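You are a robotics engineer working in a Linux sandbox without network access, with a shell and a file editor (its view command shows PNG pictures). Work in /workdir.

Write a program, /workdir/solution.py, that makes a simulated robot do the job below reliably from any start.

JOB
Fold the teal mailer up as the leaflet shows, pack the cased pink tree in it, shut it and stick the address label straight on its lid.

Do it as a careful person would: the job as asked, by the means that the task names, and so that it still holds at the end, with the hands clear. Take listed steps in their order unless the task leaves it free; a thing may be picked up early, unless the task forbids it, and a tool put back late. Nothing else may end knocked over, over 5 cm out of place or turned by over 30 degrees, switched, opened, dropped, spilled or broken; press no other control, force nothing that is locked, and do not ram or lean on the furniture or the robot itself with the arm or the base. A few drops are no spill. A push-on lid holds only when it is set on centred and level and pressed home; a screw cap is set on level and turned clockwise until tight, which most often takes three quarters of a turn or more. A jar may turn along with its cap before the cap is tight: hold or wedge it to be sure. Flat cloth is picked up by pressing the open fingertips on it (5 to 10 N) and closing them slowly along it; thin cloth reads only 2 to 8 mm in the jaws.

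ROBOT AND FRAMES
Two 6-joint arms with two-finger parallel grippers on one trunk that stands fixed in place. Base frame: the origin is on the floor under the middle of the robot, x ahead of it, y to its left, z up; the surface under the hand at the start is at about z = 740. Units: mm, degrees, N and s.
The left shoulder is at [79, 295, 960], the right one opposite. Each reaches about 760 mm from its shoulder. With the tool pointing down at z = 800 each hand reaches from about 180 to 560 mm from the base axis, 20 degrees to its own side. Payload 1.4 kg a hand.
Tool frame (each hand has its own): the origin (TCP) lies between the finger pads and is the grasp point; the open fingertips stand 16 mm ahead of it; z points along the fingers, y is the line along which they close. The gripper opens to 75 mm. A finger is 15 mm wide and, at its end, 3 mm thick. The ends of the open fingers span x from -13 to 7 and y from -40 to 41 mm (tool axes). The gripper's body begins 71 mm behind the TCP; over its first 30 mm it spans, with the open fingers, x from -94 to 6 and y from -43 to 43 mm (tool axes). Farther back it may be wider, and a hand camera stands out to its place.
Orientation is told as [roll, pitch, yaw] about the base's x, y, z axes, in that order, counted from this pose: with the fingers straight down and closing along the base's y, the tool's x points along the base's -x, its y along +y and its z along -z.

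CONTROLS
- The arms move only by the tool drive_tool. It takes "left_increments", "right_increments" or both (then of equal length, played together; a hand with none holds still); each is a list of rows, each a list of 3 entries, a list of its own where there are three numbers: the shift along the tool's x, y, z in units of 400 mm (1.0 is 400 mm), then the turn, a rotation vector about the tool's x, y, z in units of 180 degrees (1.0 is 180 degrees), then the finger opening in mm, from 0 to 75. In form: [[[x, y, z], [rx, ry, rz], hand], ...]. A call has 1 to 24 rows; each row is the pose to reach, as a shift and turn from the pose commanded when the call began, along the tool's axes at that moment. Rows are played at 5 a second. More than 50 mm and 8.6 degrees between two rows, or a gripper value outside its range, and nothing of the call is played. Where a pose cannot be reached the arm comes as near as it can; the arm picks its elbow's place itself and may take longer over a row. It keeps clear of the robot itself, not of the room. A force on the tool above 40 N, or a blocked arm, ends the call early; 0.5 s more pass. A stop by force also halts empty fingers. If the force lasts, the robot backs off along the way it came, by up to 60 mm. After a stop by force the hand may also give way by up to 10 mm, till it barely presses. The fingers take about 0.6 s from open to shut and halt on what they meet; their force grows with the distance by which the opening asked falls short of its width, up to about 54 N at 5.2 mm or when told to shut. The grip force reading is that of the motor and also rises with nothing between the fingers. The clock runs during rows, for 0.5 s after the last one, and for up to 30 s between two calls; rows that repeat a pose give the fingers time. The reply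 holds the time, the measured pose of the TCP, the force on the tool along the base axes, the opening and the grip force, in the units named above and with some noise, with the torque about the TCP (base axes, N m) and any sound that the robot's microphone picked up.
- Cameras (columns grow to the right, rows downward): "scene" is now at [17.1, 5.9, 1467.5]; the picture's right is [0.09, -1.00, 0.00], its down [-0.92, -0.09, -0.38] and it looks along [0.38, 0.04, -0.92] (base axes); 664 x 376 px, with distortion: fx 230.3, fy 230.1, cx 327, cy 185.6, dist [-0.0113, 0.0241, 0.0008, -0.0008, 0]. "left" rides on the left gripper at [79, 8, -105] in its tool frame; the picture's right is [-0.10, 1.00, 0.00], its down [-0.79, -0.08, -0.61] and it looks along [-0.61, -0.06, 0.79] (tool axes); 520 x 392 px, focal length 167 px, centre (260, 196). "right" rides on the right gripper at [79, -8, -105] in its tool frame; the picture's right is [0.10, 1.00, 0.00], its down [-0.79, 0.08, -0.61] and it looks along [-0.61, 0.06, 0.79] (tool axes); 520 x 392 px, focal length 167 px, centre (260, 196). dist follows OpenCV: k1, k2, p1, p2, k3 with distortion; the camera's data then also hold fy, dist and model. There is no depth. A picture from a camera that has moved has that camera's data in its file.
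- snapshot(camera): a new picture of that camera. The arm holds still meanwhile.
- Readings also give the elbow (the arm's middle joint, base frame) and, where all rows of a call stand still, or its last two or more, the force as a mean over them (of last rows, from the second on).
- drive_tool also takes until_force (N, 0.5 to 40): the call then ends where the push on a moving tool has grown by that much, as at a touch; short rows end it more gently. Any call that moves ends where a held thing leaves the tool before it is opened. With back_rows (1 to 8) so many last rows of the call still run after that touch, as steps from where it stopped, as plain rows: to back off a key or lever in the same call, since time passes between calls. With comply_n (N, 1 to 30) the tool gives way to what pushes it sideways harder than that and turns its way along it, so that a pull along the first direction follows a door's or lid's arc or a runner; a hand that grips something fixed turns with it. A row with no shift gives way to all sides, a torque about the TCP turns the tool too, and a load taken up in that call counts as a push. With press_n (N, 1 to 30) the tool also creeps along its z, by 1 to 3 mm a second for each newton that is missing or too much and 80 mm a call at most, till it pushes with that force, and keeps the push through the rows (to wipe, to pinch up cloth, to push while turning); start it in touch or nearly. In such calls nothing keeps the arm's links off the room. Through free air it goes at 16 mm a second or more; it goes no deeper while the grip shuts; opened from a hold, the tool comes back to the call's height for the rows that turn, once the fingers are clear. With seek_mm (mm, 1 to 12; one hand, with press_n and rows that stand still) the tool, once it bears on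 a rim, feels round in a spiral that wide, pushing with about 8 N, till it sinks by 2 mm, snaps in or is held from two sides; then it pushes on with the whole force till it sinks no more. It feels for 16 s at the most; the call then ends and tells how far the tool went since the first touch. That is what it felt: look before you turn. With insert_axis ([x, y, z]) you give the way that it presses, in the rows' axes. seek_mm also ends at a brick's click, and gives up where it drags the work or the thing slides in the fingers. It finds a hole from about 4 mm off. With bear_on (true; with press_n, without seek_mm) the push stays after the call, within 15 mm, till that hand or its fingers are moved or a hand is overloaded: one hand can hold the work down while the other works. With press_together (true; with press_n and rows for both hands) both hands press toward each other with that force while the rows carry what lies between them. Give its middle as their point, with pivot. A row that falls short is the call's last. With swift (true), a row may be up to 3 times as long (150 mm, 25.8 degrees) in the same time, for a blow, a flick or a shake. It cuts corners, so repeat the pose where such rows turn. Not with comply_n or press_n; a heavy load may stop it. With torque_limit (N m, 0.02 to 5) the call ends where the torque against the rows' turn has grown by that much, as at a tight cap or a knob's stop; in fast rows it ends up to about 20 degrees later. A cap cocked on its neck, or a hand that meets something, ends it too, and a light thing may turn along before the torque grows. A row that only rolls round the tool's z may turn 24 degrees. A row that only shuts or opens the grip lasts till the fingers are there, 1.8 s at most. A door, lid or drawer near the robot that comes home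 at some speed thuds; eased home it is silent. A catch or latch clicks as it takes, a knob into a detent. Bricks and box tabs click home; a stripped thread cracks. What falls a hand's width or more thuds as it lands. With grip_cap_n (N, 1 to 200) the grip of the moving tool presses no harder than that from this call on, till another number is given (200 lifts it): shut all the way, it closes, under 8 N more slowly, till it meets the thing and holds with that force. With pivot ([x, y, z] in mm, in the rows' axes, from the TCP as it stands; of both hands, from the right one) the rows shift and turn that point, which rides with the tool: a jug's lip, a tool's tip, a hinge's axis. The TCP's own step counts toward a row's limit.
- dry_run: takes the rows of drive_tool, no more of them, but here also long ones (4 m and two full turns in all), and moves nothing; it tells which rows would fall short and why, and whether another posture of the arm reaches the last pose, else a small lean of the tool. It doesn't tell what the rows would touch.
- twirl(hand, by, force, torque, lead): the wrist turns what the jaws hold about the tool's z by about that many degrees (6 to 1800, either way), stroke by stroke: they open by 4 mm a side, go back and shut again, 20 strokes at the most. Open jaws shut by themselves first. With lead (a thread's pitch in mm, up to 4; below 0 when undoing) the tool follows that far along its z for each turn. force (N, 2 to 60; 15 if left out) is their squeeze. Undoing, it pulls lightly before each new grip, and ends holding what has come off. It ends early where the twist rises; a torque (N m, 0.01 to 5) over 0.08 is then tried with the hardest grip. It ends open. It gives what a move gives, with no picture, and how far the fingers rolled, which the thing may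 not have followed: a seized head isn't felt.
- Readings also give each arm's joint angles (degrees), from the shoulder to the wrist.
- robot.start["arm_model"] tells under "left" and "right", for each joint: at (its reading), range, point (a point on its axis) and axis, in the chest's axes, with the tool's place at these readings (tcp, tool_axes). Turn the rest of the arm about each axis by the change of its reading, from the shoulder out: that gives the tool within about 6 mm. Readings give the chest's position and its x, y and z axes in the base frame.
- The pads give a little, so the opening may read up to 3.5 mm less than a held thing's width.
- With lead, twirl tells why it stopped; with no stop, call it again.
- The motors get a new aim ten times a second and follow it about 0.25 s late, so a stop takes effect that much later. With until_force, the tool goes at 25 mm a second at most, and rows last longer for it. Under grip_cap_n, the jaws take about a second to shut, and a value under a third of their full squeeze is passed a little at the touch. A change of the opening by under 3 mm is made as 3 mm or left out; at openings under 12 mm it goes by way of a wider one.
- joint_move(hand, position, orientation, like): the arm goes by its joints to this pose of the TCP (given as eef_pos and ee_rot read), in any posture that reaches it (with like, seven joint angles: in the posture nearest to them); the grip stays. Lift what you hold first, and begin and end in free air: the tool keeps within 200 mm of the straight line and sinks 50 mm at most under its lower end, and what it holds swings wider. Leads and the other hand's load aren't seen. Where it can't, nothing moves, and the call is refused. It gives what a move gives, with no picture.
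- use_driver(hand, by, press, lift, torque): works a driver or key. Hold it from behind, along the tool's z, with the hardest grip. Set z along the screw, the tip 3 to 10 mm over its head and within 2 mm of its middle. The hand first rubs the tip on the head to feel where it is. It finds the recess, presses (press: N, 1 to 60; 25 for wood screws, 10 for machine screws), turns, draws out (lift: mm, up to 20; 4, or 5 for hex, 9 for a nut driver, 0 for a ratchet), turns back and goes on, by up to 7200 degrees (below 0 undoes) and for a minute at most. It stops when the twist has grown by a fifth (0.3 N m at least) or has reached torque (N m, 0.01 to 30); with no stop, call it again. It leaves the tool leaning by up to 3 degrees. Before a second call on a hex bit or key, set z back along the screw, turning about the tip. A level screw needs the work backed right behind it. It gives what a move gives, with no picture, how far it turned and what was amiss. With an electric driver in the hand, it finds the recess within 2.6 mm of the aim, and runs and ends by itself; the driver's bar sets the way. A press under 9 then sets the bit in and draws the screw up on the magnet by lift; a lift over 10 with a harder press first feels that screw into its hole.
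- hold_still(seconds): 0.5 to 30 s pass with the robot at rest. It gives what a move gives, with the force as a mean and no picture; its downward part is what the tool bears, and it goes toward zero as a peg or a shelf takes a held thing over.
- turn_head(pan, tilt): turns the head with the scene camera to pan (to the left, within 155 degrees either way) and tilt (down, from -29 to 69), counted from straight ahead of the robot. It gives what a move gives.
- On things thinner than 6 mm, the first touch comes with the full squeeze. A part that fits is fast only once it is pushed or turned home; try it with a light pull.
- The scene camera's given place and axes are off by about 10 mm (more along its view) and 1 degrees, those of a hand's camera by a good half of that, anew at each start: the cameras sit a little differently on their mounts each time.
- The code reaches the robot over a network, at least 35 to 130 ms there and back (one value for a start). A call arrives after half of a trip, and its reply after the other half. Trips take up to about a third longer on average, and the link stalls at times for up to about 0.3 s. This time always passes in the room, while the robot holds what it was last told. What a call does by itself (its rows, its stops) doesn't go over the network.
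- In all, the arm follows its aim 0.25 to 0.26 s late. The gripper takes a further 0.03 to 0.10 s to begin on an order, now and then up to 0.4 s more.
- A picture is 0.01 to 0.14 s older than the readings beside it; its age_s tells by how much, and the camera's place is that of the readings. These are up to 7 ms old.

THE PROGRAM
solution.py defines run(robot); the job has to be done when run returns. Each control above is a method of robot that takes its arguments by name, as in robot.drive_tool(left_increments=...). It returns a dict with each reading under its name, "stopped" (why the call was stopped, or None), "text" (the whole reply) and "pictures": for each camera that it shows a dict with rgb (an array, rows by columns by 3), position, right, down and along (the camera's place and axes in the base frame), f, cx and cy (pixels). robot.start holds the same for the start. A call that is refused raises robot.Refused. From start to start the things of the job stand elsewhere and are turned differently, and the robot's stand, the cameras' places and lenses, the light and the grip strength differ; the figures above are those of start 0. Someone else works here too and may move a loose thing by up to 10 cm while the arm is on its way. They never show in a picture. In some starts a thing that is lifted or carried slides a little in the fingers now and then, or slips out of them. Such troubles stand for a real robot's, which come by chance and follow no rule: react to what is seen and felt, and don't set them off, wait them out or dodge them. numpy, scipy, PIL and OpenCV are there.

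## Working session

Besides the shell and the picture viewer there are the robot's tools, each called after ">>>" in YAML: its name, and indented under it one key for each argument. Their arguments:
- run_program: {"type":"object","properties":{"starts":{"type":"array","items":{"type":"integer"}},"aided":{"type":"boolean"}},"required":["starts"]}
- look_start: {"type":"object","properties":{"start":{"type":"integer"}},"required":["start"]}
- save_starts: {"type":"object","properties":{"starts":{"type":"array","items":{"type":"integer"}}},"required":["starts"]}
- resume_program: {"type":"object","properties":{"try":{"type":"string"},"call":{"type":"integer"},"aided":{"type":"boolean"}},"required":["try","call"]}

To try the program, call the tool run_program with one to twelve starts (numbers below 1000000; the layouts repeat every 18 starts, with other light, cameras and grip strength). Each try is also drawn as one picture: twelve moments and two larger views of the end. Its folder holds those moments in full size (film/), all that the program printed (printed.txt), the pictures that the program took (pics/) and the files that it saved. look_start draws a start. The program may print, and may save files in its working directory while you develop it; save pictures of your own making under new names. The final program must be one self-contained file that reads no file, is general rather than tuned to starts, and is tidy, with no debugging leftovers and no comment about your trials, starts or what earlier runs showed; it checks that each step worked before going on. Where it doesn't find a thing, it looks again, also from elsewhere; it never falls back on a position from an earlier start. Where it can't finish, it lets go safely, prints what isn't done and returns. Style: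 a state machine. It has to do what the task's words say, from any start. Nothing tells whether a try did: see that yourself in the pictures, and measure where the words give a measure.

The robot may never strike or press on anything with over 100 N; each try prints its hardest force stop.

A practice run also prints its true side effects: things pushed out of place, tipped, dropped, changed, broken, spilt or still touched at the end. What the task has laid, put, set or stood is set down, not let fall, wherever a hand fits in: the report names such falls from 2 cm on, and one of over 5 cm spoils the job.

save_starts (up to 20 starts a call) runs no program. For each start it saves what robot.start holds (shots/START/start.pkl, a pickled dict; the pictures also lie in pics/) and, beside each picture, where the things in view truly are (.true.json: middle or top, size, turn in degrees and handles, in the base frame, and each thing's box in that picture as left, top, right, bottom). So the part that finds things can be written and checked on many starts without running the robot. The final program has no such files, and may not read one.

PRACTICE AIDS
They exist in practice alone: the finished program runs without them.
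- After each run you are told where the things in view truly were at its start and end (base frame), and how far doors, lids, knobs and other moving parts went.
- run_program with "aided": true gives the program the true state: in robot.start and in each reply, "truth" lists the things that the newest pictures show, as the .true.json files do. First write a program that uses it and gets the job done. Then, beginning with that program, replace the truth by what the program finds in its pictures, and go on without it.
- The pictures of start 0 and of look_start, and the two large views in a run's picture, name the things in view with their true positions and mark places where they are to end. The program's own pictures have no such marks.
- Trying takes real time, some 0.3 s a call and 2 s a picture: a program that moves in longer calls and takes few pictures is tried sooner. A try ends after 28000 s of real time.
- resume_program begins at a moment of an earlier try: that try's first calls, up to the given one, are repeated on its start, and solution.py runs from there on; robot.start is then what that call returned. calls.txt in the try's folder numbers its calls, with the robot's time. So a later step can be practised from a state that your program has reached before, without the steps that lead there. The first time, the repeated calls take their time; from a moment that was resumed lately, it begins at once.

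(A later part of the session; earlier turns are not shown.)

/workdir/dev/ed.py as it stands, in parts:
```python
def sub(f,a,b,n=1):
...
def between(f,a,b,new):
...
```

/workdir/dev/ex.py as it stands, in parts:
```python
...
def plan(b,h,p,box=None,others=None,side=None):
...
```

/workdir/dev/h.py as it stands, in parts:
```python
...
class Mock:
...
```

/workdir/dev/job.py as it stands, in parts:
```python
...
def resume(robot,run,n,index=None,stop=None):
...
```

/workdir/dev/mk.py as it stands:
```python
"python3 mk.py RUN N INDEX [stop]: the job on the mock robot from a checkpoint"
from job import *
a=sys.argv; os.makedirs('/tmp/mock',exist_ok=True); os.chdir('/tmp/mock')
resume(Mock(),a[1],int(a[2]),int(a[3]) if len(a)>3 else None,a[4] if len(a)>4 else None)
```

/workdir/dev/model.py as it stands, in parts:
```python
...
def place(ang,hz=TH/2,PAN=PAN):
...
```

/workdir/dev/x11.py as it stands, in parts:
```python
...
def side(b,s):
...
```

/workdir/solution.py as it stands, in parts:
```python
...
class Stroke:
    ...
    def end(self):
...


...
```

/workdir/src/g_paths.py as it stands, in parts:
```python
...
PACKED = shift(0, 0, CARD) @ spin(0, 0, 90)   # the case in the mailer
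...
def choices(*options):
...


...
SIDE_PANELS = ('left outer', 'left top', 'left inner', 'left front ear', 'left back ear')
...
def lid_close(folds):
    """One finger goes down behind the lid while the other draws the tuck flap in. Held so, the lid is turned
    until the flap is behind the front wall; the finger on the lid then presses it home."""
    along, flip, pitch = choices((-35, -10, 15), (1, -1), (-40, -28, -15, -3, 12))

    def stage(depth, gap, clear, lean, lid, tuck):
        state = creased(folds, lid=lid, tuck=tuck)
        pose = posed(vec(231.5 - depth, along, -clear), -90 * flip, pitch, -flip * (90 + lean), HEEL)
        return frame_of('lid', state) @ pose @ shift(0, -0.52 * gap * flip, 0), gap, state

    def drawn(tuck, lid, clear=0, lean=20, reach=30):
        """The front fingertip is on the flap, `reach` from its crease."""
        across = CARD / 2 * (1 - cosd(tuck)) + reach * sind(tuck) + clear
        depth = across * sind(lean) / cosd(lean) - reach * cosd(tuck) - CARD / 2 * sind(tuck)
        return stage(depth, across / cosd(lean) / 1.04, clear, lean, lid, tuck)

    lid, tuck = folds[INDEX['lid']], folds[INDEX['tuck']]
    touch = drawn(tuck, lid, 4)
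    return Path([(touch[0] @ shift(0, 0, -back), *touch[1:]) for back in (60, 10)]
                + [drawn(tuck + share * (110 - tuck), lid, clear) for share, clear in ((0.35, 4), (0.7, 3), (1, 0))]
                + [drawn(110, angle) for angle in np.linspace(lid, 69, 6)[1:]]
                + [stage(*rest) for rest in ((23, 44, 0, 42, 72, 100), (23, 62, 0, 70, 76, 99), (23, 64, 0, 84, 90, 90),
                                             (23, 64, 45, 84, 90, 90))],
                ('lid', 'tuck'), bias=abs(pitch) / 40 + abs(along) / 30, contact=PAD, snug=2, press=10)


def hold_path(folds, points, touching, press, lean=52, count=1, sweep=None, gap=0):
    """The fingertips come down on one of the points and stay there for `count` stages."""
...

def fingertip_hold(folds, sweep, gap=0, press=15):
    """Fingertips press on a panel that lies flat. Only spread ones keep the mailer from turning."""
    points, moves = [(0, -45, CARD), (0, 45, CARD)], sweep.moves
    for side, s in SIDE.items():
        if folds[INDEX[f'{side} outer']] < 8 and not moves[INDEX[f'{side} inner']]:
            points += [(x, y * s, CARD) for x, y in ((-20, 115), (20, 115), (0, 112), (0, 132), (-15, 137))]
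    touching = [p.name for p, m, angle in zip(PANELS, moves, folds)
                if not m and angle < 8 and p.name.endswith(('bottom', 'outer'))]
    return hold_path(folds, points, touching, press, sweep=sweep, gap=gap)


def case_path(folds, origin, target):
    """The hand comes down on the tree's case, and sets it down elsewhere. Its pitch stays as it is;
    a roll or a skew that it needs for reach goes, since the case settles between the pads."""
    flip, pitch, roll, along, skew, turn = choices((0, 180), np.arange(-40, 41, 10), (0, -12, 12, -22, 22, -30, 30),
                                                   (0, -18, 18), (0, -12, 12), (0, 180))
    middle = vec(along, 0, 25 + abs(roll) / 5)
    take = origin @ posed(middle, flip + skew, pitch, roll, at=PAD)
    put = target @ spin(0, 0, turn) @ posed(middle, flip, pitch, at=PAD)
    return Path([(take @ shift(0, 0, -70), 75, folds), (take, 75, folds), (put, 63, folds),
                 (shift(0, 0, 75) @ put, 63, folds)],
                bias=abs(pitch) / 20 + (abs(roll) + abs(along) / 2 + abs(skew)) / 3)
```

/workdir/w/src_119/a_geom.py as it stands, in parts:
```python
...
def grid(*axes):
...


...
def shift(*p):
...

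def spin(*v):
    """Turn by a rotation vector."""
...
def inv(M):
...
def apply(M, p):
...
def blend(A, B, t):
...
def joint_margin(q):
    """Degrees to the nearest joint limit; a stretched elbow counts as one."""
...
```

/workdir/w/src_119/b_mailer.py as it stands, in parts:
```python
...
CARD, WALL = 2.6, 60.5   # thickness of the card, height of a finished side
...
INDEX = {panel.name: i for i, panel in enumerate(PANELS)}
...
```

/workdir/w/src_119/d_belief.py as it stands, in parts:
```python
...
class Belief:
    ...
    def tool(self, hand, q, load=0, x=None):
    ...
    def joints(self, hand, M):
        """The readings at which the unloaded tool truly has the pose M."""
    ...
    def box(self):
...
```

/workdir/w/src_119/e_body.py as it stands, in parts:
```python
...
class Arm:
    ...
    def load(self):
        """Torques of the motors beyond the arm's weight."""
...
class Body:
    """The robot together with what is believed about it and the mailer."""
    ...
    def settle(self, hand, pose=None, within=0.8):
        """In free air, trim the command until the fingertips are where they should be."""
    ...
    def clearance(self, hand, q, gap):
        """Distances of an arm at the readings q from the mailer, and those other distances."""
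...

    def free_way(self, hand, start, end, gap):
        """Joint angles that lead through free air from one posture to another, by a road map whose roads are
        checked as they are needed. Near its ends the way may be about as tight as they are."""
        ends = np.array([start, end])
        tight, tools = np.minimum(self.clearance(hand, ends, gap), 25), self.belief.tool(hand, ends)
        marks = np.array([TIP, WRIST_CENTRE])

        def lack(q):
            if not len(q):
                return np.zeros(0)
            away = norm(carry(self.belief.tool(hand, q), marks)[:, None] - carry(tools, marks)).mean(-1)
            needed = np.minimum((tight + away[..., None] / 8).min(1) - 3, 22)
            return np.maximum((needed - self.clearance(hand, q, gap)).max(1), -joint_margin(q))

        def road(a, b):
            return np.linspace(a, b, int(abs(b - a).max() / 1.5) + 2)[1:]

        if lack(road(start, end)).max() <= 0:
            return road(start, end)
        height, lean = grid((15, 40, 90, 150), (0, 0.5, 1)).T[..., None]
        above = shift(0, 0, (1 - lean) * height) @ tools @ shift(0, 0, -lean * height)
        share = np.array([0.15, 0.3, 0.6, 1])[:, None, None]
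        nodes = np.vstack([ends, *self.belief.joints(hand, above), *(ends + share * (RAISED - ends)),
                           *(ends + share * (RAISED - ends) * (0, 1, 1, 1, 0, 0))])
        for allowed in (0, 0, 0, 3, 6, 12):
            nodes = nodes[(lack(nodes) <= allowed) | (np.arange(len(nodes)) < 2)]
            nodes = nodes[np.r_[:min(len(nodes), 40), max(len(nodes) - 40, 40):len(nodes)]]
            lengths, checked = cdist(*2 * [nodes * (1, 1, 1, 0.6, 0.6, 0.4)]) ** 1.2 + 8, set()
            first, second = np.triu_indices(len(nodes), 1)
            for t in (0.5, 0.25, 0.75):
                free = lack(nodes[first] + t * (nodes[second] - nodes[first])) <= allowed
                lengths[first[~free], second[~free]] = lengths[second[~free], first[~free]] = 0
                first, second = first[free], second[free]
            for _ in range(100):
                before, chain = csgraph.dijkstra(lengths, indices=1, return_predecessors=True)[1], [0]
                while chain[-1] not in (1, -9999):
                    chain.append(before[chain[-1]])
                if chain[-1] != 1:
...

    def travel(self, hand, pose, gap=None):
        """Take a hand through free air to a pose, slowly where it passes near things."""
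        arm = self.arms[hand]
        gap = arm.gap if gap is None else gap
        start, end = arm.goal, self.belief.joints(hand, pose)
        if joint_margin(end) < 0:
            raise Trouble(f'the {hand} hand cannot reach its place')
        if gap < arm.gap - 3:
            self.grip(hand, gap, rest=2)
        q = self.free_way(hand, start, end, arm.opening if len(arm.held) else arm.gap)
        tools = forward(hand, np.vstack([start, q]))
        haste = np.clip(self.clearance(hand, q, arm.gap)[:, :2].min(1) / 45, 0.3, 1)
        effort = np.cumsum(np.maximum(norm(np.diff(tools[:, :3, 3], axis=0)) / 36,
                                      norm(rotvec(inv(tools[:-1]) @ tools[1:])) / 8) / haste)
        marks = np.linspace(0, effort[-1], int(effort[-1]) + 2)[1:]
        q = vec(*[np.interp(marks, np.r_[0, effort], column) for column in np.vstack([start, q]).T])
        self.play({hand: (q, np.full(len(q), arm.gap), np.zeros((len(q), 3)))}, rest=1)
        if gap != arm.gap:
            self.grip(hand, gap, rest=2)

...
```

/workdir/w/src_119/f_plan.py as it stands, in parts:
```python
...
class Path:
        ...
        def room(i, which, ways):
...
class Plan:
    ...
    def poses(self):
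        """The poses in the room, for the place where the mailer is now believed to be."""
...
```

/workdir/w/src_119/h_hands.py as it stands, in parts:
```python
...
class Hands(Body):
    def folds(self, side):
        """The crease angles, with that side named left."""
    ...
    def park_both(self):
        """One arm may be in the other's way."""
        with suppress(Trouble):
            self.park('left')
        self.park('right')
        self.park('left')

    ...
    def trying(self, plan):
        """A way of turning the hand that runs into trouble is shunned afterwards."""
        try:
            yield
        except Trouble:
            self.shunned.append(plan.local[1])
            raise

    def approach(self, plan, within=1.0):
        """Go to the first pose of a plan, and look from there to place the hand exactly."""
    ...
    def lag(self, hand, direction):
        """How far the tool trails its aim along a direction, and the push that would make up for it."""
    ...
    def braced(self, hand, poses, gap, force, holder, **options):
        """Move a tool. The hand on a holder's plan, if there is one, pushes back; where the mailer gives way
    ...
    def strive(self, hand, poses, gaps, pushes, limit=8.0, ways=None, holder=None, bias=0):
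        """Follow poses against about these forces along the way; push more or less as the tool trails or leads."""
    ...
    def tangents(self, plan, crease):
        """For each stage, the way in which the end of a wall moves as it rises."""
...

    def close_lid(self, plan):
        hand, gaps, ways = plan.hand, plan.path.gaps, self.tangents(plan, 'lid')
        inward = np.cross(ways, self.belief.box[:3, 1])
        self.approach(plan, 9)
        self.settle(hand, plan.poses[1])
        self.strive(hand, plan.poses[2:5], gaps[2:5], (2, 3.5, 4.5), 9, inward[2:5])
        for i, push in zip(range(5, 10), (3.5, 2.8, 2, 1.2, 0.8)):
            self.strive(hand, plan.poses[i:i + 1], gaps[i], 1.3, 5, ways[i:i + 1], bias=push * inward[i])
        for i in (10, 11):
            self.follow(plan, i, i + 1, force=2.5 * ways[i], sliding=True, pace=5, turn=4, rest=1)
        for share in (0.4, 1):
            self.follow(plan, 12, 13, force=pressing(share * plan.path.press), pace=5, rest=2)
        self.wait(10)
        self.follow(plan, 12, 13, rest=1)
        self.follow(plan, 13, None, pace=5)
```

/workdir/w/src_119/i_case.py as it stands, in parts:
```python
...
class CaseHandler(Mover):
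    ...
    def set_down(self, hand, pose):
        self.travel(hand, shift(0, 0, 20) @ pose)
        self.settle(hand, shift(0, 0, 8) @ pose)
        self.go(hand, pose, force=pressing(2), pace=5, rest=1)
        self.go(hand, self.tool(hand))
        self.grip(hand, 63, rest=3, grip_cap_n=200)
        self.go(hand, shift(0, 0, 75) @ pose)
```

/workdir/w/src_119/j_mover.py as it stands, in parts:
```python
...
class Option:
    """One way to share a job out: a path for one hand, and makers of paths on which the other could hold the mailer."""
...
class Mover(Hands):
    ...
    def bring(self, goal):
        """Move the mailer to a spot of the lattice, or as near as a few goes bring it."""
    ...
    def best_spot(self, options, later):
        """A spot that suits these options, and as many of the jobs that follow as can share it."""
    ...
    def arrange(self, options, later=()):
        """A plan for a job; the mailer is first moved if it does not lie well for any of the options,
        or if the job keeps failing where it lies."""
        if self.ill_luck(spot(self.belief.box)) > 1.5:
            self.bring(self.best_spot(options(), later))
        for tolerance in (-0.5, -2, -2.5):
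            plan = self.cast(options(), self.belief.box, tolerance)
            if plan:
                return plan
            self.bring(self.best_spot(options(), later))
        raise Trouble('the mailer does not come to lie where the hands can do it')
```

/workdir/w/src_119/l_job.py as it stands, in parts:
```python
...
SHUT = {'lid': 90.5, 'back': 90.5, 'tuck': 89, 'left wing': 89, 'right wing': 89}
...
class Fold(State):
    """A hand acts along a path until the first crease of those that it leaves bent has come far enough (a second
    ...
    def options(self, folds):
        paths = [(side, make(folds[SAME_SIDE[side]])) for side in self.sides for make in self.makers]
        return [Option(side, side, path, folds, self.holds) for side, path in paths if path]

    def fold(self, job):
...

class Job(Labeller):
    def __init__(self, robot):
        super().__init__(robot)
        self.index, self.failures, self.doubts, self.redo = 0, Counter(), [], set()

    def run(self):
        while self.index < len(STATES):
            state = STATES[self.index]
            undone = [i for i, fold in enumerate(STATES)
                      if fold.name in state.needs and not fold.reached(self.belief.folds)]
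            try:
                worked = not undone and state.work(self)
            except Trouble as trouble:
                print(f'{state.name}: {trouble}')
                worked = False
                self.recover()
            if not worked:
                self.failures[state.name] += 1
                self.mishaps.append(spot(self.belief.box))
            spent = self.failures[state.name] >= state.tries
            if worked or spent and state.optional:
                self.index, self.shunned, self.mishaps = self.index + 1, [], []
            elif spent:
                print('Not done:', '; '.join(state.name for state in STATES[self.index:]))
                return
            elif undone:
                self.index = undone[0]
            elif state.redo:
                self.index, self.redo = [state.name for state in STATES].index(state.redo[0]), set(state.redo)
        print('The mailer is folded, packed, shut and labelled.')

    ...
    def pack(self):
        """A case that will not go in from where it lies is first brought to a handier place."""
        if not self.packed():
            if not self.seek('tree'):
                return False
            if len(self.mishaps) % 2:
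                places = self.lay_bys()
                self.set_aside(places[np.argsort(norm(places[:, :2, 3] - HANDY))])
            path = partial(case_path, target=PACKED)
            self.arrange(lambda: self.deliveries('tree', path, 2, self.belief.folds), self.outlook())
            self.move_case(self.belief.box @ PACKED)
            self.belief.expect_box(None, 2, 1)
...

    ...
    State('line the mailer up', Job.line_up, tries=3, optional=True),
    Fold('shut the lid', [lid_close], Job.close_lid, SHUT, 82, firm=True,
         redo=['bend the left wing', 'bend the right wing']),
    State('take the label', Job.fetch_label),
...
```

```bash
cd /workdir; cat > dev/e120.py <<'EOF'
from ed import *
# --- low carry
sub('e_body','''    def free_way(self, hand, start, end, gap):
        """Joint angles that lead through free air from one posture to another, by a road map whose roads are
        checked as they are needed. Near its ends the way may be about as tight as they are."""''',
'''    def free_way(self, hand, start, end, gap, low):
        """Joint angles that lead through free air from one posture to another, by a road map whose roads are
        checked as they are needed. Near its ends the way may be about as tight as they are.
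        A low way goes round things rather than over them."""''')
sub('e_body','''        height, lean = grid((15, 40, 90, 150), (0, 0.5, 1)).T[..., None]
        above = shift(0, 0, (1 - lean) * height) @ tools @ shift(0, 0, -lean * height)
''','''        height, lean = (grid((30, 50, 65, 85), [0]) if low else grid((15, 40, 90, 150), (0, 0.5, 1))).T[..., None]
        above = shift(0, 0, (1 - lean) * height) @ tools @ shift(0, 0, -lean * height)
        if low:
            aside = shift(grid((-80, 0, 80), (-170, -80, 80, 170), (0, 65)))[:, None] @ blend(*tools, np.array([0.5, 1]))
            above = np.concatenate([above, aside])
''')
sub('e_body','''            first, second = np.triu_indices(len(nodes), 1)
''','''            lifts = low * np.maximum(self.belief.tool(hand, nodes)[:, 2, 3] - tools[:, 2, 3].min(), 0) / 70
            lengths *= 1 + lifts ** 2 + lifts[:, None] ** 2
            first, second = np.triu_indices(len(nodes), 1)
''')
sub('e_body','''    def travel(self, hand, pose, gap=None):
        """Take a hand through free air to a pose, slowly where it passes near things."""''',
'''    def travel(self, hand, pose, gap=None, low=False):
        """Take a hand through free air to a pose, slowly where it passes near things.
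        What would take harm from a fall is carried low and gently."""''')
sub('e_body','''arm.opening if len(arm.held) else arm.gap)''','''arm.opening if len(arm.held) else arm.gap, low)''')
sub('e_body','''/ 45, 0.3, 1)''','''/ 45, 0.3, 0.5 if low else 1)''')
sub('i_case','''        self.travel(hand, shift(0, 0, 20) @ pose)''','''        self.travel(hand, shift(0, 0, 20) @ pose, low=True)''')
sub('i_case','''        except Trouble:
            if arm.opening > 35:
''','''        except Trouble as trouble:
            if arm.opening > 35 and not isinstance(trouble, Slip):
''')
# --- flat grip for packing
sub('g_paths','''def case_path(folds, origin, target):
    """The hand comes down on the tree's case, and sets it down elsewhere. Its pitch stays as it is;
    a roll or a skew that it needs for reach goes, since the case settles between the pads."""
    flip, pitch, roll, along, skew, turn = choices((0, 180), np.arange(-40, 41, 10), (0, -12, 12, -22, 22, -30, 30),
                                                   (0, -18, 18), (0, -12, 12), (0, 180))''',
'''def case_path(folds, origin, target, rolls=(0, -12, 12, -22, 22, -30, 30)):
    """The hand comes down on the tree's case, and sets it down elsewhere. Its pitch stays as it is;
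    a roll or a skew that it needs for reach goes, since the case settles between the pads."""
    flip, pitch, roll, along, skew, turn = choices((0, 180), np.arange(-40, 41, 10), rolls, (0, -18, 18), (0, -12, 12),
                                                   (0, 180))''')
sub('l_job','''        """A case that will not go in from where it lies is first brought to a handier place."""''',
'''        """A case that cannot be taken squarely and put in from where it lies is first brought to a handier place."""''')
sub('l_job','''            path = partial(case_path, target=PACKED)
''','''            path = partial(case_path, target=PACKED, rolls=(0, -12, 12) + (len(self.mishaps) > 4) * (-25, 25))
''')
# --- lid
sub('g_paths','''                + [drawn(tuck + share * (110 - tuck), lid, clear) for share, clear in ((0.35, 4), (0.7, 3), (1, 0))]
                + [drawn(110, angle) for angle in np.linspace(lid, 69, 6)[1:]]''',
'''                + [drawn(tuck + share * (113 - tuck), lid, clear) for share, clear in ((0.35, 4), (0.7, 3), (1, 0))]
                + [drawn(113, angle) for angle in np.linspace(lid, 69, 6)[1:]]''')
between('h_hands','''    def close_lid(self, plan):''','''        for i in (10, 11):''','''    def close_lid(self, plan):
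        """A tuck flap that meets the front wall forces the hand out; the lid is then raised, and lowered again."""
        hand, gaps, ways, holder = plan.hand, plan.path.gaps, self.tangents(plan, 'lid'), plan.holder
        inward, extra = np.cross(ways, self.belief.box[:3, 1]), 0.0
        pushes = dict(zip(range(5, 10), (3.5, 2.8, 2, 1.2, 0.8)))
        self.approach(plan, 9)
        self.settle(hand, plan.poses[1])
        self.strive(hand, plan.poses[2:5], gaps[2:5], (2, 3.5, 4.5), 9, inward[2:5], holder)
        for deeper in (0, 3, 6):
            if deeper:
                self.braced(hand, plan.poses[8:4:-1], gaps[5], pushes[5] * inward[5], holder, pace=10)
            for i, push in pushes.items():
                for _ in range(1 + (i == 8)):
                    self.strive(hand, shift(deeper * inward[i]) @ plan.poses[i:i + 1], gaps[i], 1.3, 5, ways[i:i + 1],
                                holder, (push + extra) * inward[i])
                    short, missing = self.lag(hand, inward[i])
                    extra = np.clip(extra + 0.8 * missing, 0, 4)
                    if short < 1.5:
                        break
            if short + self.lag(hand, ways[9])[0] < 6 + deeper:
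                break
''')
sub('g_paths','''def fingertip_hold(''','''def rim_hold(folds, sweep):
    """A fingertip presses on the top of a closed side."""
    return hold_path(folds, grid((-35, 0, 30), [85], [WALL]), SIDE_PANELS, 12, sweep=sweep)


def fingertip_hold(''')
sub('l_job','''        return [Option(side, side, path, folds, self.holds) for side, path in paths if path]
''','''        return [Option(side, side, path, folds, self.holds_for(folds)) for side, path in paths if path]

    def holds_for(self, folds):
        return self.holds
''')
sub('l_job','''class Job(Labeller):''','''class LidFold(Fold):
    def holds_for(self, folds):
        """Drawing the flap of a half-shut lid in would shove the mailer away."""
        return [rim_hold] if folds[INDEX['lid']] > 30 else []


class Job(Labeller):''')
sub('l_job','''    Fold('shut the lid', [lid_close], Job.close_lid, SHUT, 82, firm=True,
         redo=''','''    LidFold('shut the lid', [lid_close], Job.close_lid, SHUT, 82, firm=True,
            redo=''')
sub('j_mover','''> 1.5:
            self.bring(self.best_spot(options(), later))
''','''> 1.5:
            with suppress(Trouble):
                self.bring(self.best_spot(options(), later))
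''')
EOF
cat dev/ed.py; cd dev; python3 e120.py; sed -n '/def close_lid/,$p' ../src/h_hands.py; grep -n "free_way" ../src/*.py job.py h.py; grep -n -A8 "^def blend" ../src/a_geom.py
```

```text
def sub(f,a,b,n=1):
    p=f'/workdir/src/{f}.py'; s=open(p).read()
    assert s.count(a)>=1,(f,a)
    if n==1: assert s.count(a)==1,(f,a,s.count(a))
    open(p,'w').write(s.replace(a,b))
def between(f,a,b,new):
    p=f'/workdir/src/{f}.py'; s=open(p).read(); i=s.index(a); j=s.index(b,i) if b else len(s)
    open(p,'w').write(s[:i]+new+s[j:])
    def close_lid(self, plan):
        """A tuck flap that meets the front wall forces the hand out; the lid is then raised, and lowered again."""
        hand, gaps, ways, holder = plan.hand, plan.path.gaps, self.tangents(plan, 'lid'), plan.holder
        inward, extra = np.cross(ways, self.belief.box[:3, 1]), 0.0
        pushes = dict(zip(range(5, 10), (3.5, 2.8, 2, 1.2, 0.8)))
        self.approach(plan, 9)
        self.settle(hand, plan.poses[1])
        self.strive(hand, plan.poses[2:5], gaps[2:5], (2, 3.5, 4.5), 9, inward[2:5], holder)
        for deeper in (0, 3, 6):
            if deeper:
                self.braced(hand, plan.poses[8:4:-1], gaps[5], pushes[5] * inward[5], holder, pace=10)
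            for i, push in pushes.items():
                for _ in range(1 + (i == 8)):
                    self.strive(hand, shift(deeper * inward[i]) @ plan.poses[i:i + 1], gaps[i], 1.3, 5, ways[i:i + 1],
                                holder, (push + extra) * inward[i])
                    short, missing = self.lag(hand, inward[i])
                    extra = np.clip(extra + 0.8 * missing, 0, 4)
                    if short < 1.5:
                        break
            if short + self.lag(hand, ways[9])[0] < 6 + deeper:
                break
        for i in (10, 11):
            self.follow(plan, i, i + 1, force=2.5 * ways[i], sliding=True, pace=5, turn=4, rest=1)
        for share in (0.4, 1):
            self.follow(plan, 12, 13, force=pressing(share * plan.path.press), pace=5, rest=2)
        self.wait(10)
        self.follow(plan, 12, 13, rest=1)
        self.follow(plan, 13, None, pace=5)
../src/e_body.py:229:    def free_way(self, hand, start, end, gap, low):
../src/e_body.py:297:        q = self.free_way(hand, start, end, arm.opening if len(arm.held) else arm.gap, low)
98:def blend(A, B, t):
99-    t = np.asarray(t, float)[..., None]
100-    return shift(t * (B[:3, 3] - A[:3, 3])) @ A @ spin(t * rotvec(inv(A) @ B))
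101-
102-
103-def on_table(x, y, yaw):
104-    return shift(x, y, TABLE) @ spin(0, 0, yaw)
105-
106-
```

```bash
cd /workdir; export OMP_NUM_THREADS=1 OPENBLAS_NUM_THREADS=1; for r in 199 201; do echo == $r; grep -n -E "force on the tool|out of reach" runs/119_start$r/printed.txt | cut -c1-260; done; n=$(grep -n "close the right side TROUBLE" runs/119_start201/log.txt | head -1 | cut -d: -f1); sed -n "$((n-14)),$((n+12))p" runs/119_start201/log.txt | cut -c1-150; sed -n 38,56p runs/119_start199/log.txt | cut -c1-150; cd dev; (timeout 400 python3 mk.py 119_start204 668 19 "bend the tuck flap" 2>&1 | tail -12; grep -E "set_down|move_case" /tmp/mock/log.txt | cut -c1-130)
```

```text
== 199
3:  STOP 46 stopped in row 7 (left hand): the force on the tool passed its limit at 42 N (the readings are from after the stop); the commanded pose is now the measured one
5:make room: a move ended early: stopped in row 7 (left hand): the force on the tool passed its limit at 42 N (the readings are from after the stop); the commanded pose is now the measured one
52:  !! 742 right hand out of reach, approached as far as the arm can: row 3 (row 3: the arm would meet the other arm; short by 4.0 mm and 2.0 degrees)
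54:close the right side: a move ended early: out of reach
55:  STOP 748 stopped in row 1 (right hand): the force on the tool passed its limit at 52 N (the readings are from after the stop); the commanded pose is now the measured one
== 201
56:  !! 724 right hand out of reach, approached as far as the arm can: row 4 (row 4: the arm would meet the other arm; short by 4.0 mm and 2.0 degrees)
58:close the right side: a move ended early: out of reach
59:  STOP 730 stopped in row 1 (right hand): the force on the tool passed its limit at 44 N (the readings are from after the stop); the commanded pose is now the measured one
717 l [-58.5 31.0 50.1] err [1.0 -0.6 0.4] rot [-0 -1 -1] F [0 -3 -9] gap 0>2.9 25N reach<close_side
717 r [6.9 -103.4 21.7] err [-2.2 5.2 -1.6] rot [2 -0 1] F [19 20 -3] gap 29>28.8 1N reach<close_side
718 l [-58.2 31.1 50.1] err [1.2 -0.5 0.4] rot [-0 -1 -1] F [-0 -3 -9] gap 0>2.9 26N reach<close_side
718 r [7.6 -104.4 21.8] err [-1.5 4.2 -1.5] rot [2 0 -0] F [13 15 -3] gap 20>21.8 14N reach<close_side
719 l [-57.9 31.4 50.1] err [1.6 -0.2 0.4] rot [-0 -0 -0] F [0 -1 -9] gap 0>2.9 25N reach<close_side
719 r [9.2 -106.2 21.8] err [-0.2 5.3 -2.0] rot [2 -0 -0] F [9 9 -1] gap 22>20.5 9N reach<close_side
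720 r [9.4 -109.9 22.2] err [0.1 1.6 -1.6] rot [2 -0 -1] F [9 9 -1] gap 0>11.2 24N close_side<fold
721 l [-58.0 30.2 50.7] err [1.4 -1.4 1.0] rot [-1 -1 -1] F [-1 -3 -9] gap 0>2.9 25N reach<close_side
721 r [7.7 -113.7 18.9] err [-2.4 -4.6 -3.6] rot [-3 -1 1] F [5 1 2] gap 0>10.2 23N reach<close_side
722 r [7.4 -113.6 18.7] err [-2.7 -4.4 -3.8] rot [-3 -1 1] F [6 3 2] gap 0>10.6 18N close_side<fold
723 l [-59.1 30.0 50.0] err [0.4 -1.6 0.3] rot [-1 -1 -1] F [-0 -2 -8] gap 0>2.9 25N reach<close_side
723 r [2.0 -111.6 17.6] err [-7.4 -0.4 -15.7] rot [1 2 0] F [5 6 -13] gap 0>9.3 11N reach<close_side
724 l [-59.9 31.0 48.9] err [0.0 0.0 0.0] rot [0 0 0] F [0 0 0] gap 0>2.9 26N reach<close_side
724 r [-2.4 -114.4 13.2] err [0.0 0.0 0.0] rot [-0 0 -0] F [0 0 0] gap 0>12.8 17N reach<close_side
## 724 close the right side TROUBLE
725 l [-59.9 31.0 48.9] err [0.0 -0.0 0.0] rot [-0 -0 -0] F [-0 0 -0] gap 0>2.9 26N back_off<recover
726 l [-64.1 40.6 40.9] err [-4.1 9.6 -8.0] rot [3 1 1] F [2 1 4] gap 9>9.6 0N back_off<recover
727 l [-72.6 73.5 72.2] err [-12.7 12.1 -9.9] rot [5 3 1] F [5 6 3] gap 27>26.9 0N back_off<recover
728 l [21.1 200.3 273.6] err [-4.3 -0.4 -2.8] rot [5 4 1] F [-13 17 -7] gap 27>26.6 0N travel<park
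729 r [-3.0 -112.6 11.9] err [-0.1 -0.0 0.1] rot [-0 -0 0] F [3 3 -1] gap 0>12.8 16N back_off<recover
730 r [-1.6 -113.0 10.1] err [0.0 0.0 0.0] rot [0 -0 0] F [0 0 0] gap 19>22.4 0N back_off<recover
732 r [-239.6 -624.0 261.6] err [9.8 -3.7 3.5] rot [-1 2 1] F [-31 19 -28] gap 19>18.6 0N travel<park
733 r [-249.5 -619.1 258.7] err [-0.2 1.2 0.6] rot [-0 -0 0] F [-1 -1 -0] gap 19>18.6 0N travel<park
736 LOOK scene left right 0.91 1067 9.2s front ?/89 back ?/87 Lfear ?/89 Lbear ?/89 Louter ?/90 Ltop ?/80 Linner ?/100 Lwing ?/3 Rfear ?/90 Rbear ?/89
## 736 close the right side True
## 736 press the right side home True
## 738 pack the tree TROUBLE
46 l [-312.5 119.4 19.1] err [0.0 0.0 0.0] rot [-0 -0 -0] F [0 0 0] gap 75>74.9 0N move_case<set_aside
## 46 make room TROUBLE
47 l [-312.5 119.4 19.0] err [0.0 0.0 -0.1] rot [0 -0 0] F [-0 -0 0] gap 75>74.9 0N back_off<recover
48 l [-312.5 119.4 19.0] err [0.0 0.0 -0.1] rot [0 -0 0] F [-0 -0 0] gap 75>74.9 0N back_off<recover
49 l [-333.8 102.8 55.9] err [0.5 -0.9 0.7] rot [-0 -0 0] F [-1 1 -1] gap 75>74.9 0N back_off<recover
50 l [-399.8 140.5 258.5] err [0.5 -0.2 -1.5] rot [-0 0 -0] F [-0 4 3] gap 75>74.9 0N travel<park
53 LOOK scene left right 0.95 1177 0.5s  box 473 24 -50
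54 l [-334.3 113.4 62.1] err [0.2 -0.4 -1.7] rot [-0 -0 -0] F [0 -1 1] gap 75>74.9 0N travel<move_case
56 l [-290.1 117.2 10.6] err [0.8 -0.9 0.4] rot [-0 -0 -0] F [0 -1 -2] gap 75>74.9 0N move_case<set_aside
57 l [-289.9 118.0 10.2] err [1.0 -0.1 -0.0] rot [-0 -0 -0] F [0 0 -1] gap 0>51.9 16N move_case<set_aside
58 l [-291.3 116.7 27.3] err [-0.4 -1.4 -2.8] rot [-0 0 0] F [-2 0 4] gap 0>51.9 15N move_case<set_aside
59 l [-152.5 376.6 25.3] err [-1.9 -4.0 -4.9] rot [-1 1 -0] F [4 6 0] gap 0>51.9 16N travel<set_down
60 l [-152.6 375.9 11.7] err [-2.0 -4.7 -6.5] rot [-1 1 -0] F [3 5 0] gap 0>51.9 16N settle<set_down
61 l [-153.0 379.0 14.9] err [-2.4 -1.6 -3.3] rot [-1 0 0] F [3 4 1] gap 0>51.9 15N settle<set_down
62 l [-149.8 381.2 18.9] err [0.8 0.6 0.7] rot [-0 -0 0] F [-1 -2 1] gap 0>51.9 16N settle<set_down
63 l [-149.8 381.7 18.0] err [0.7 1.1 -0.2] rot [0 0 0] F [-3 -6 1] gap 0>51.9 15N settle<set_down
64 l [-150.2 378.7 15.7] err [0.4 -1.9 -2.5] rot [-0 0 -0] F [-5 -7 2] gap 0>51.9 16N settle<set_down
65 l [-151.8 374.8 5.1] err [-1.2 -5.8 -5.1] rot [-1 1 -0] F [-4 -5 -3] gap 0>51.9 16N set_down<move_case
66 l [-150.0 375.9 6.0] err [1.9 1.1 1.0] rot [0 -0 0] F [-4 -5 -0] gap 0>51.9 16N set_down<move_case
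  spot [360. -60.  10.] 6s
  advance 679 5 True [360. -60.  10.] 0s
  use ll 3 [[-90, 0, 0], [-90, 0, 0]] at [360. -60.  10.] 7s
  MOCK clear left [127.2 -21.8  13.8  71.4 479.3]
  case to [360. -60. 100.] None
668-703 [19] pack the tree: True | front ?/89 back ?/86 Lfear ?/90 Lbear ?/89 Louter ?/89 Ltop ?/80 Linner ?/100 Rfear ?/90 Rbear ?/90 Router ?/90 Rtop ?/80 Rinner ?/100 | est 360 -60 10 8s 258M
halt 703
```

```bash
cd /workdir/dev; export OMP_NUM_THREADS=1 OPENBLAS_NUM_THREADS=1; cat > t95.py <<'EOF'
from job import *
a=sys.argv; os.makedirs('/tmp/mock'+a[1],exist_ok=True); os.chdir('/tmp/mock'+a[1])
f=Body.free_way
def fw(self,hand,start,end,gap,low):
    t=time.time(); q=f(self,hand,start,end,gap,low)
    if low:
        p=apply(inv(self.belief.box),self.belief.tool(hand,q)[:,:3,3]); k=np.linspace(0,len(p)-1,7).astype(int)
        print('LOW',np.round(p[k]).astype(int).tolist(),'max',p[:,2].max().round(),'clear',self.clearance(hand,q,gap).min(0).round(),round(time.time()-t,1),'s')
    return q
Body.free_way=fw
g=CaseHandler.case_plan
def cp(self,target):
    p=g(self,target)
    if p: 
        R=(inv(self.room.tree)@p.poses[1])[:3,:3]; print('GRIP roll',np.degrees(np.arcsin(R[2,1])).round(),'slack',round(p.slack,1))
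    return p
CaseHandler.case_plan=cp
resume(Mock(),a[1],int(a[2]),int(a[3]),a[4])
EOF
(for x in "119_start204 668 19" "119_start199 765 19" "119_start206 703 19" "115_start120 839 19"; do timeout 250 python3 t95.py $x "bend the tuck flap" 2>&1 | grep -E "LOW|GRIP|pack the|Error|Trace" | cut -c1-220; done > /tmp/a.txt) & (for x in "119_start201 736 19" "118_start158 772 19" "115_start51 976 19" ; do timeout 250 python3 t95.py $x "bend the tuck flap" 2>&1 | grep -E "LOW|GRIP|pack the|Error|Trace" | cut -c1-220; done; for x in "119_start201 47 2" "118_start158 43 2" "119_start204 41 2"; do timeout 250 python3 t95.py $x "lift the left edge" 2>&1 | grep -E "LOW|GRIP|make room|Error|Trace" | cut -c1-220; done) > /tmp/b.txt; wait; cat /tmp/a.txt /tmp/b.txt
```

```text
GRIP roll 22.0 slack 2.8
LOW [[280, 249, 54], [156, 213, 116], [112, 289, 118], [8, 218, 115], [-58, 122, 118], [-31, 47, 116], [0, 5, 52]] max 119.0 clear [ 17.  27.  21.  59. 178.] 0.1 s
668-703 [19] pack the tree: True | front ?/89 back ?/86 Lfear ?/90 Lbear ?/89 Louter ?/89 Ltop ?/80 Linner ?/100 Rfear ?/90 Rbear ?/90 Router ?/90 Rtop ?/80 Rinner ?/100 | est 360 -60 10 8s 258M
GRIP roll 12.0 slack 4.2
LOW [[495, 229, 52], [361, 130, 65], [162, 110, 48], [157, 178, 167], [-2, 176, 293], [-13, 76, 207], [0, 4, 47]] max 318.0 clear [ 18.  31.  23.  59. 240.] 0.2 s
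765-803 [19] pack the tree: True | front ?/89 back ?/86 lid ?/-3 Lfear ?/90 Lbear ?/90 Louter ?/90 Ltop ?/80 Linner ?/100 Rfear ?/90 Rbear ?/90 Router ?/90 Rtop ?/80 Rinner ?/100 | est 340 -60 30 10s 258M
GRIP roll 0.0 slack 3.4
LOW [[465, 203, 45], [364, 171, 92], [267, 182, 142], [161, 174, 255], [-28, 171, 319], [-9, 55, 192], [0, 4, 45]] max 323.0 clear [ 16.  31.  22.  60. 250.] 0.2 s
703-739 [19] pack the tree: True | front ?/89 back ?/86 Lfear ?/90 Lbear ?/89 Louter ?/89 Ltop ?/80 Linner ?/100 Lwing ?/9 Rfear ?/90 Rbear ?/90 Router ?/90 Rtop ?/80 Rinner ?/100 | est 340 -60 30 9s 257M
GRIP roll 0.0 slack 2.4
LOW [[389, 341, 46], [315, 297, 88], [211, 276, 110], [99, 235, 112], [-19, 184, 112], [-27, 59, 109], [0, 5, 46]] max 113.0 clear [ 16.  39.  23.  24. 230.] 0.2 s
839-875 [19] pack the tree: True | front ?/89 back ?/86 Lfear ?/90 Lbear ?/89 Louter ?/89 Ltop ?/80 Linner ?/100 Lwing ?/3 Rfear ?/90 Rbear ?/90 Router ?/90 Rtop ?/80 Rinner ?/100 | est 320 -40 20 9s 258M
GRIP roll -12.0 slack 0.4
LOW [[-10, 166, 52], [-11, 165, 109], [-22, 126, 111], [-21, 85, 113], [-5, 31, 113], [1, -3, 98], [0, -4, 47]] max 113.0 clear [ 17.  32.  23.  84. 497.] 0.1 s
736-785 [19] pack the tree: True | front ?/89 back ?/86 Lfear ?/89 Lbear ?/89 Louter ?/90 Ltop ?/80 Linner ?/100 Lwing ?/3 Rfear ?/90 Rbear ?/90 Router ?/90 Rtop ?/80 Rinner ?/100 | est 480 320 -60 7s 257M
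GRIP roll 0.0 slack 3.9
LOW [[400, 269, 45], [323, 235, 86], [217, 229, 108], [65, 201, 72], [-17, 191, 105], [-31, 67, 109], [0, 4, 45]] max 112.0 clear [ 16.  39.  22.  37. 216.] 0.2 s
772-806 [19] pack the tree: True | front ?/89 back ?/86 Lfear ?/90 Lbear ?/90 Louter ?/89 Ltop ?/80 Linner ?/100 Rfear ?/90 Rbear ?/90 Router ?/90 Rtop ?/80 Rinner ?/100 Rwing ?/4 | est 360 -100 20 9s 259M
GRIP roll 0.0 slack 3.9
LOW [[429, 347, 45], [364, 305, 85], [265, 281, 109], [146, 260, 110], [-9, 192, 111], [-29, 64, 109], [0, 4, 45]] max 113.0 clear [ 16.  29.  23.  37. 247.] 0.2 s
976-1011 [19] pack the tree: True | front ?/89 back ?/86 Lfear ?/90 Lbear ?/90 Louter ?/90 Ltop ?/80 Linner ?/100 Lwing ?/6 Rfear ?/90 Rbear ?/90 Router ?/90 Rtop ?/80 Rinner ?/100 | est 360 -60 20 9s 257M
GRIP roll -0.0 slack 1.2
GRIP roll -0.0 slack 1.2
LOW [[190, 240, 49], [199, 267, 66], [213, 306, 61], [228, 343, 60], [242, 377, 61], [257, 416, 66], [266, 443, 42]] max 72.0 clear [ 84.  10.  20.  77. 503.] 0.2 s
47-66 [2] make room: True |  | est 273 52 -13 1s 221M
GRIP roll 0.0 slack 2.6
GRIP roll 0.0 slack 2.6
LOW [[-1, -311, 48], [-26, -311, 73], [-70, -310, 72], [-115, -308, 68], [-151, -305, 61], [-183, -302, 53], [-212, -300, 42]] max 73.0 clear [ 62.  23.  20.  73. 499.] 0.1 s
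43-61 [2] make room: True |  | est 471 -30 -173 2s 203M
GRIP roll 22.0 slack 0.8
GRIP roll 22.0 slack 0.8
LOW [[-51, 317, 54], [-33, 316, 77], [6, 316, 74], [41, 319, 69], [69, 325, 63], [95, 334, 56], [116, 344, 48]] max 78.0 clear [ 68.  17.  20.  71. 467.] 0.1 s
41-59 [2] make room: True |  | est 445 -78 -5 2s 203M
```

```bash
cd /workdir/dev; export OMP_NUM_THREADS=1 OPENBLAS_NUM_THREADS=1; cat > t96.py <<'EOF'
from job import *
a=sys.argv; os.makedirs('/tmp/mock'+a[1],exist_ok=True); os.chdir('/tmp/mock'+a[1])
f=Body.free_way
def fw(self,hand,start,end,gap,low):
    if low:
        r=self.robot; self.robot=None
        keep={k:self.__dict__.pop(k) for k in list(self.__dict__) if callable(self.__dict__[k])}
        pickle.dump((self.belief,self.room,self.arms,hand,start,end,gap),open(f'/tmp/way_{a[1]}.pkl','wb')); os._exit(0)
    return f(self,hand,start,end,gap,low)
Body.free_way=fw
resume(Mock(),a[1],int(a[2]),int(a[3]),a[4])
EOF
(for x in "119_start204 668 19" "119_start199 765 19" "119_start206 703 19" ; do timeout 250 python3 t96.py $x "bend the tuck flap" 2>&1 | tail -1; done) & (for x in "115_start120 839 19" "118_start158 772 19" "115_start51 976 19" "118_start131 1077 19" "115_start115 732 19"; do timeout 250 python3 t96.py $x "bend the tuck flap" 2>&1 | tail -1; done); wait
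cat > t97.py <<'EOF'
from job import *
for fn in sorted(glob.glob('/tmp/way_*.pkl')):
    b=Body.__new__(Body); b.belief,b.room,b.arms,hand,start,end,gap=pickle.load(open(fn,'rb')); b.random=np.random.default_rng(0)
    t=time.time(); q=b.free_way(hand,start,end,gap,True)
    T=inv(b.belief.box)@b.belief.tool(hand,q); p=T[:,:3,3]; k=np.linspace(0,len(p)-1,7).astype(int)
    print(fn[9:-4],np.round(p[k]).astype(int).tolist(),'max',p[:,2].max().round(),'clear',b.clearance(hand,q,gap).min(0).round(),round(time.time()-t,1),'s')
    if len(sys.argv)>1:
        print('  q',start.round(),end.round(),'x axes',T[[0,-1],:3,0].round(1).tolist(),'z',T[[0,-1],:3,2].round(1).tolist())
        E=b.belief.tool(hand,end)
        for h in (0,30,50,65,85,120):
            qq=b.belief.joints(hand,shift(0,0,h)@E); print('   ',h,joint_margin(qq).round(),b.clearance(hand,qq,gap).round())
EOF
python3 t97.py v 2>&1 | grep -A7 -E "^119_start(199|206)"
```

```text
732-732 [19] pack the tree: TROUBLE | front ?/89 back ?/86 Lfear ?/89 Lbear ?/89 Louter ?/90 Ltop ?/80 Linner ?/100 Lwing ?/5 Rfear ?/90 Rbear ?/90 Router ?/90 Rtop ?/80 Rinner ?/100 | est 357 221 19 2s 165M
119_start199 [[495, 229, 52], [361, 130, 65], [162, 110, 48], [157, 178, 167], [-2, 176, 293], [-13, 76, 207], [0, 4, 47]] max 318.0 clear [ 18.  31.  23.  59. 240.] 0.2 s
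  q [ -4.  67.  49.  30. 100. -10.] [ 53.  35. 107.   5.  87.  -6.] x axes [[-0.7, 0.5, -0.5], [-0.0, 0.9, -0.5]] z [[0.5, -0.1, -0.8], [-0.0, -0.5, -0.9]]
    0 40.0 [ 18. 100.  23.  75. 247.]
    30 39.0 [ 22. 100.  53.  75. 240.]
    50 39.0 [ 24. 102.  73.  75. 236.]
    65 38.0 [ 26. 102.  88.  75. 234.]
    85 37.0 [ 29. 103. 108.  75. 233.]
    120 34.0 [ 33. 103. 143.  79. 233.]
--
119_start206 [[465, 203, 45], [364, 171, 92], [267, 182, 142], [161, 174, 255], [-28, 171, 319], [-9, 55, 192], [0, 4, 45]] max 323.0 clear [ 16.  31.  22.  60. 250.] 0.2 s
  q [ -3.  67.  49.  38. 105.  22.] [ 52.  36. 107.   8.  87.  -9.] x axes [[-0.9, 0.0, -0.5], [-0.0, 0.9, -0.5]] z [[0.5, -0.0, -0.9], [-0.0, -0.5, -0.9]]
    0 40.0 [ 16. 168.  23.  75. 260.]
    30 40.0 [ 19. 168.  53.  75. 252.]
    50 39.0 [ 21. 168.  73.  75. 248.]
    65 38.0 [ 22. 168.  88.  75. 246.]
    85 37.0 [ 24. 168. 108.  75. 245.]
    120 34.0 [ 27. 168. 143.  77. 243.]
```

```bash
cd /workdir/dev; export OMP_NUM_THREADS=1 OPENBLAS_NUM_THREADS=1; python3 - <<'EOF'
from ed import *
sub('e_body','''            aside = shift(grid((-80, 0, 80), (-170, -80, 80, 170), (0, 65)))[:, None] @ blend(*tools, np.array([0.5, 1]))
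''','''            level = shift(self.random.normal((0, 0, 55), (50, 130, 20), (200, 2, 3)))
            aside = level @ blend(*tools, 1 - self.random.random((200, 2)) ** 2)
''')
sub('e_body','''.min(1) - 3, 22)''','''.min(1) - 3, 18 if low else 22)''')
EOF
python3 t97.py
```

```text
115_start115 [[313, 105, 53], [279, 117, 78], [243, 86, 63], [220, 33, 60], [221, -19, 69], [241, -55, 83], [137, 10, 47]] max 91.0 clear [ 12.  26.  20.  66. 513.] 0.8 s
115_start120 [[389, 339, 45], [323, 270, 62], [236, 199, 153], [84, 121, 260], [-38, 115, 309], [-10, 33, 185], [0, 5, 46]] max 328.0 clear [ 16.  37.  21.  72. 233.] 0.7 s
115_start51 [[429, 347, 45], [365, 300, 94], [239, 194, 77], [109, 207, 81], [-50, 194, 106], [-22, 89, 113], [0, 4, 45]] max 116.0 clear [ 16.  27.  23.  18. 251.] 0.7 s
118_start131 [[397, 270, 44], [323, 217, 62], [200, 190, 87], [72, 199, 92], [-51, 183, 110], [-16, 75, 111], [0, 4, 45]] max 116.0 clear [ 16.  23.  21.  19. 265.] 0.7 s
118_start158 [[398, 262, 43], [249, 125, 51], [167, 169, 80], [108, 245, 102], [-29, 199, 107], [-26, 95, 113], [0, 4, 45]] max 115.0 clear [ 16.  41.  20.  19. 223.] 0.7 s
119_start199 [[491, 226, 46], [391, 177, 65], [323, 256, 120], [125, 150, 236], [-28, 167, 299], [-10, 60, 183], [0, 4, 47]] max 318.0 clear [ 18.  27.  19.  59. 240.] 0.8 s
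119_start204 [[277, 247, 52], [174, 233, 84], [105, 281, 92], [55, 265, 129], [-19, 126, 123], [-19, 48, 116], [0, 5, 52]] max 138.0 clear [ 17.  30.  20.  74. 178.] 0.7 s
119_start206 [[466, 203, 44], [387, 164, 60], [287, 160, 143], [83, 123, 263], [-22, 133, 287], [-8, 44, 173], [0, 4, 45]] max 323.0 clear [ 16.  31.  21.  60. 250.] 0.7 s
```

```bash
cd /workdir/dev; export OMP_NUM_THREADS=1 OPENBLAS_NUM_THREADS=1; python3 - <<'EOF'
from ed import *
sub('e_body','''            level = shift(self.random.normal((0, 0, 55), (50, 130, 20), (200, 2, 3)))
            aside = level @ blend(*tools, 1 - self.random.random((200, 2)) ** 2)
''','''            level = shift(self.random.normal((0, 0, 65), (60, 100, 20), (300, 2, 3)))
            aside = level @ blend(*tools, 1 - self.random.random((300, 2)) ** 2) @ spin(self.random.normal(0, 18, (300, 2, 3)))
''')
sub('e_body','''nodes = nodes[np.r_[:min(len(nodes), 40), max(len(nodes) - 40, 40):len(nodes)]]''','''nodes = nodes[np.r_[:min(len(nodes), kept), max(len(nodes) - 40, kept):len(nodes)]]''')
sub('e_body','''        for allowed in (0, 0, 0, 3, 6, 12):''','''        kept = 110 if low else 40
        for allowed in (0, 0, 0, 3, 6, 12):''')
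EOF
python3 t97.py
```

```text
115_start115 [[314, 102, 54], [288, 104, 75], [256, 90, 71], [231, 61, 72], [219, 24, 81], [224, -10, 98], [137, 10, 47]] max 104.0 clear [ 12.  28.  20.  66. 512.] 1.0 s
115_start120 [[386, 338, 45], [287, 275, 65], [174, 279, 90], [70, 262, 94], [-9, 177, 108], [-44, 74, 117], [0, 5, 46]] max 124.0 clear [ 16.  41.  21.  19. 218.] 2.6 s
115_start51 [[430, 348, 44], [396, 320, 74], [278, 241, 88], [101, 198, 87], [-4, 199, 96], [-40, 76, 116], [0, 4, 45]] max 123.0 clear [ 16.  22.  22.  36. 234.] 2.5 s
118_start131 [[396, 266, 44], [275, 153, 67], [213, 190, 82], [108, 219, 104], [-5, 195, 95], [-5, 90, 117], [0, 4, 45]] max 123.0 clear [ 16.  29.  21.  37. 272.] 2.4 s
118_start158 [[399, 272, 43], [314, 284, 61], [214, 279, 85], [55, 225, 86], [-6, 185, 98], [-6, 88, 117], [0, 4, 45]] max 123.0 clear [ 16.  29.  20.  36. 223.] 2.4 s
119_start199 [[489, 217, 45], [174, 75, 49], [139, 205, 96], [29, 237, 90], [23, 202, 133], [-46, 76, 138], [0, 4, 47]] max 138.0 clear [ 18.  22.  18.  23. 134.] 2.8 s
119_start204 [[281, 255, 50], [176, 272, 65], [52, 285, 91], [-8, 210, 128], [-10, 132, 120], [-2, 52, 113], [0, 5, 52]] max 138.0 clear [ 17.  18.  18.  74. 178.] 2.1 s
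119_start206 [[460, 197, 44], [253, 101, 71], [161, 172, 105], [68, 160, 225], [-22, 133, 287], [-8, 44, 173], [0, 4, 45]] max 323.0 clear [ 16.  38.  21.  60. 250.] 2.6 s
```

```bash
cd /workdir/dev; export OMP_NUM_THREADS=1 OPENBLAS_NUM_THREADS=1; ls ../runs/119_start206/ck9*.pkl | head -4; (timeout 300 python3 mk.py 119_start206 880 24 "take the label" 2>&1 | tail -8 | cut -c1-250; timeout 300 python3 mk.py 119_start201 971 24 "take the label" 2>&1 | tail -8| cut -c1-250) > /tmp/a.txt & (timeout 300 python3 mk.py 119_start206 917 24 "take the label" 2>&1 | tail -12| cut -c1-250) > /tmp/b.txt; wait; cat /tmp/a.txt; echo; cat /tmp/b.txt
```

```text
../runs/119_start206/ck911.pkl
../runs/119_start206/ck914.pkl
../runs/119_start206/ck917.pkl
../runs/119_start206/ck93.pkl
  use ll 17 [[-90, -40, -24], [-90, -40, 2]] at [ 401. -101.   50.] 0s
880-907 [24] shut the lid: True | front ?/89 back ?/90 lid ?/90 tuck ?/89 Lfear ?/90 Lbear ?/90 Louter ?/90 Ltop ?/80 Linner ?/100 Lwing ?/89 Rfear ?/90 Rbear ?/90 Router ?/89 Rtop ?/80 Rinner ?/100 Rwing ?/89 | est 401 -101 50 0s 147M
halt 907
  use ll 18 [[-90, -40, -24], [-90, -40, 2]] at [404.  55.  30.] 0s
971-1001 [24] shut the lid: True | front ?/89 back ?/90 lid ?/90 tuck ?/89 Lfear ?/89 Lbear ?/89 Louter ?/89 Ltop ?/80 Linner ?/100 Lwing ?/89 Rfear ?/90 Rbear ?/90 Router ?/89 Rtop ?/80 Rinner ?/100 Rwing ?/89 | est 404 55 30 0s 148M
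halt 1001

  use rr 15 [[-90, -3, 37], [-90, -3, 5]] hold left outer 0 8 at [ 406. -101.   50.] 0s
917-951 [24] shut the lid: True | front ?/89 back ?/90 lid ?/90 tuck ?/89 Lfear ?/90 Lbear ?/90 Louter ?/90 Ltop ?/80 Linner ?/100 Lwing ?/89 Rfear ?/90 Rbear ?/90 Router ?/89 Rtop ?/80 Rinner ?/100 Rwing ?/89 | est 406 -100 50 1s 179M
halt 951
```

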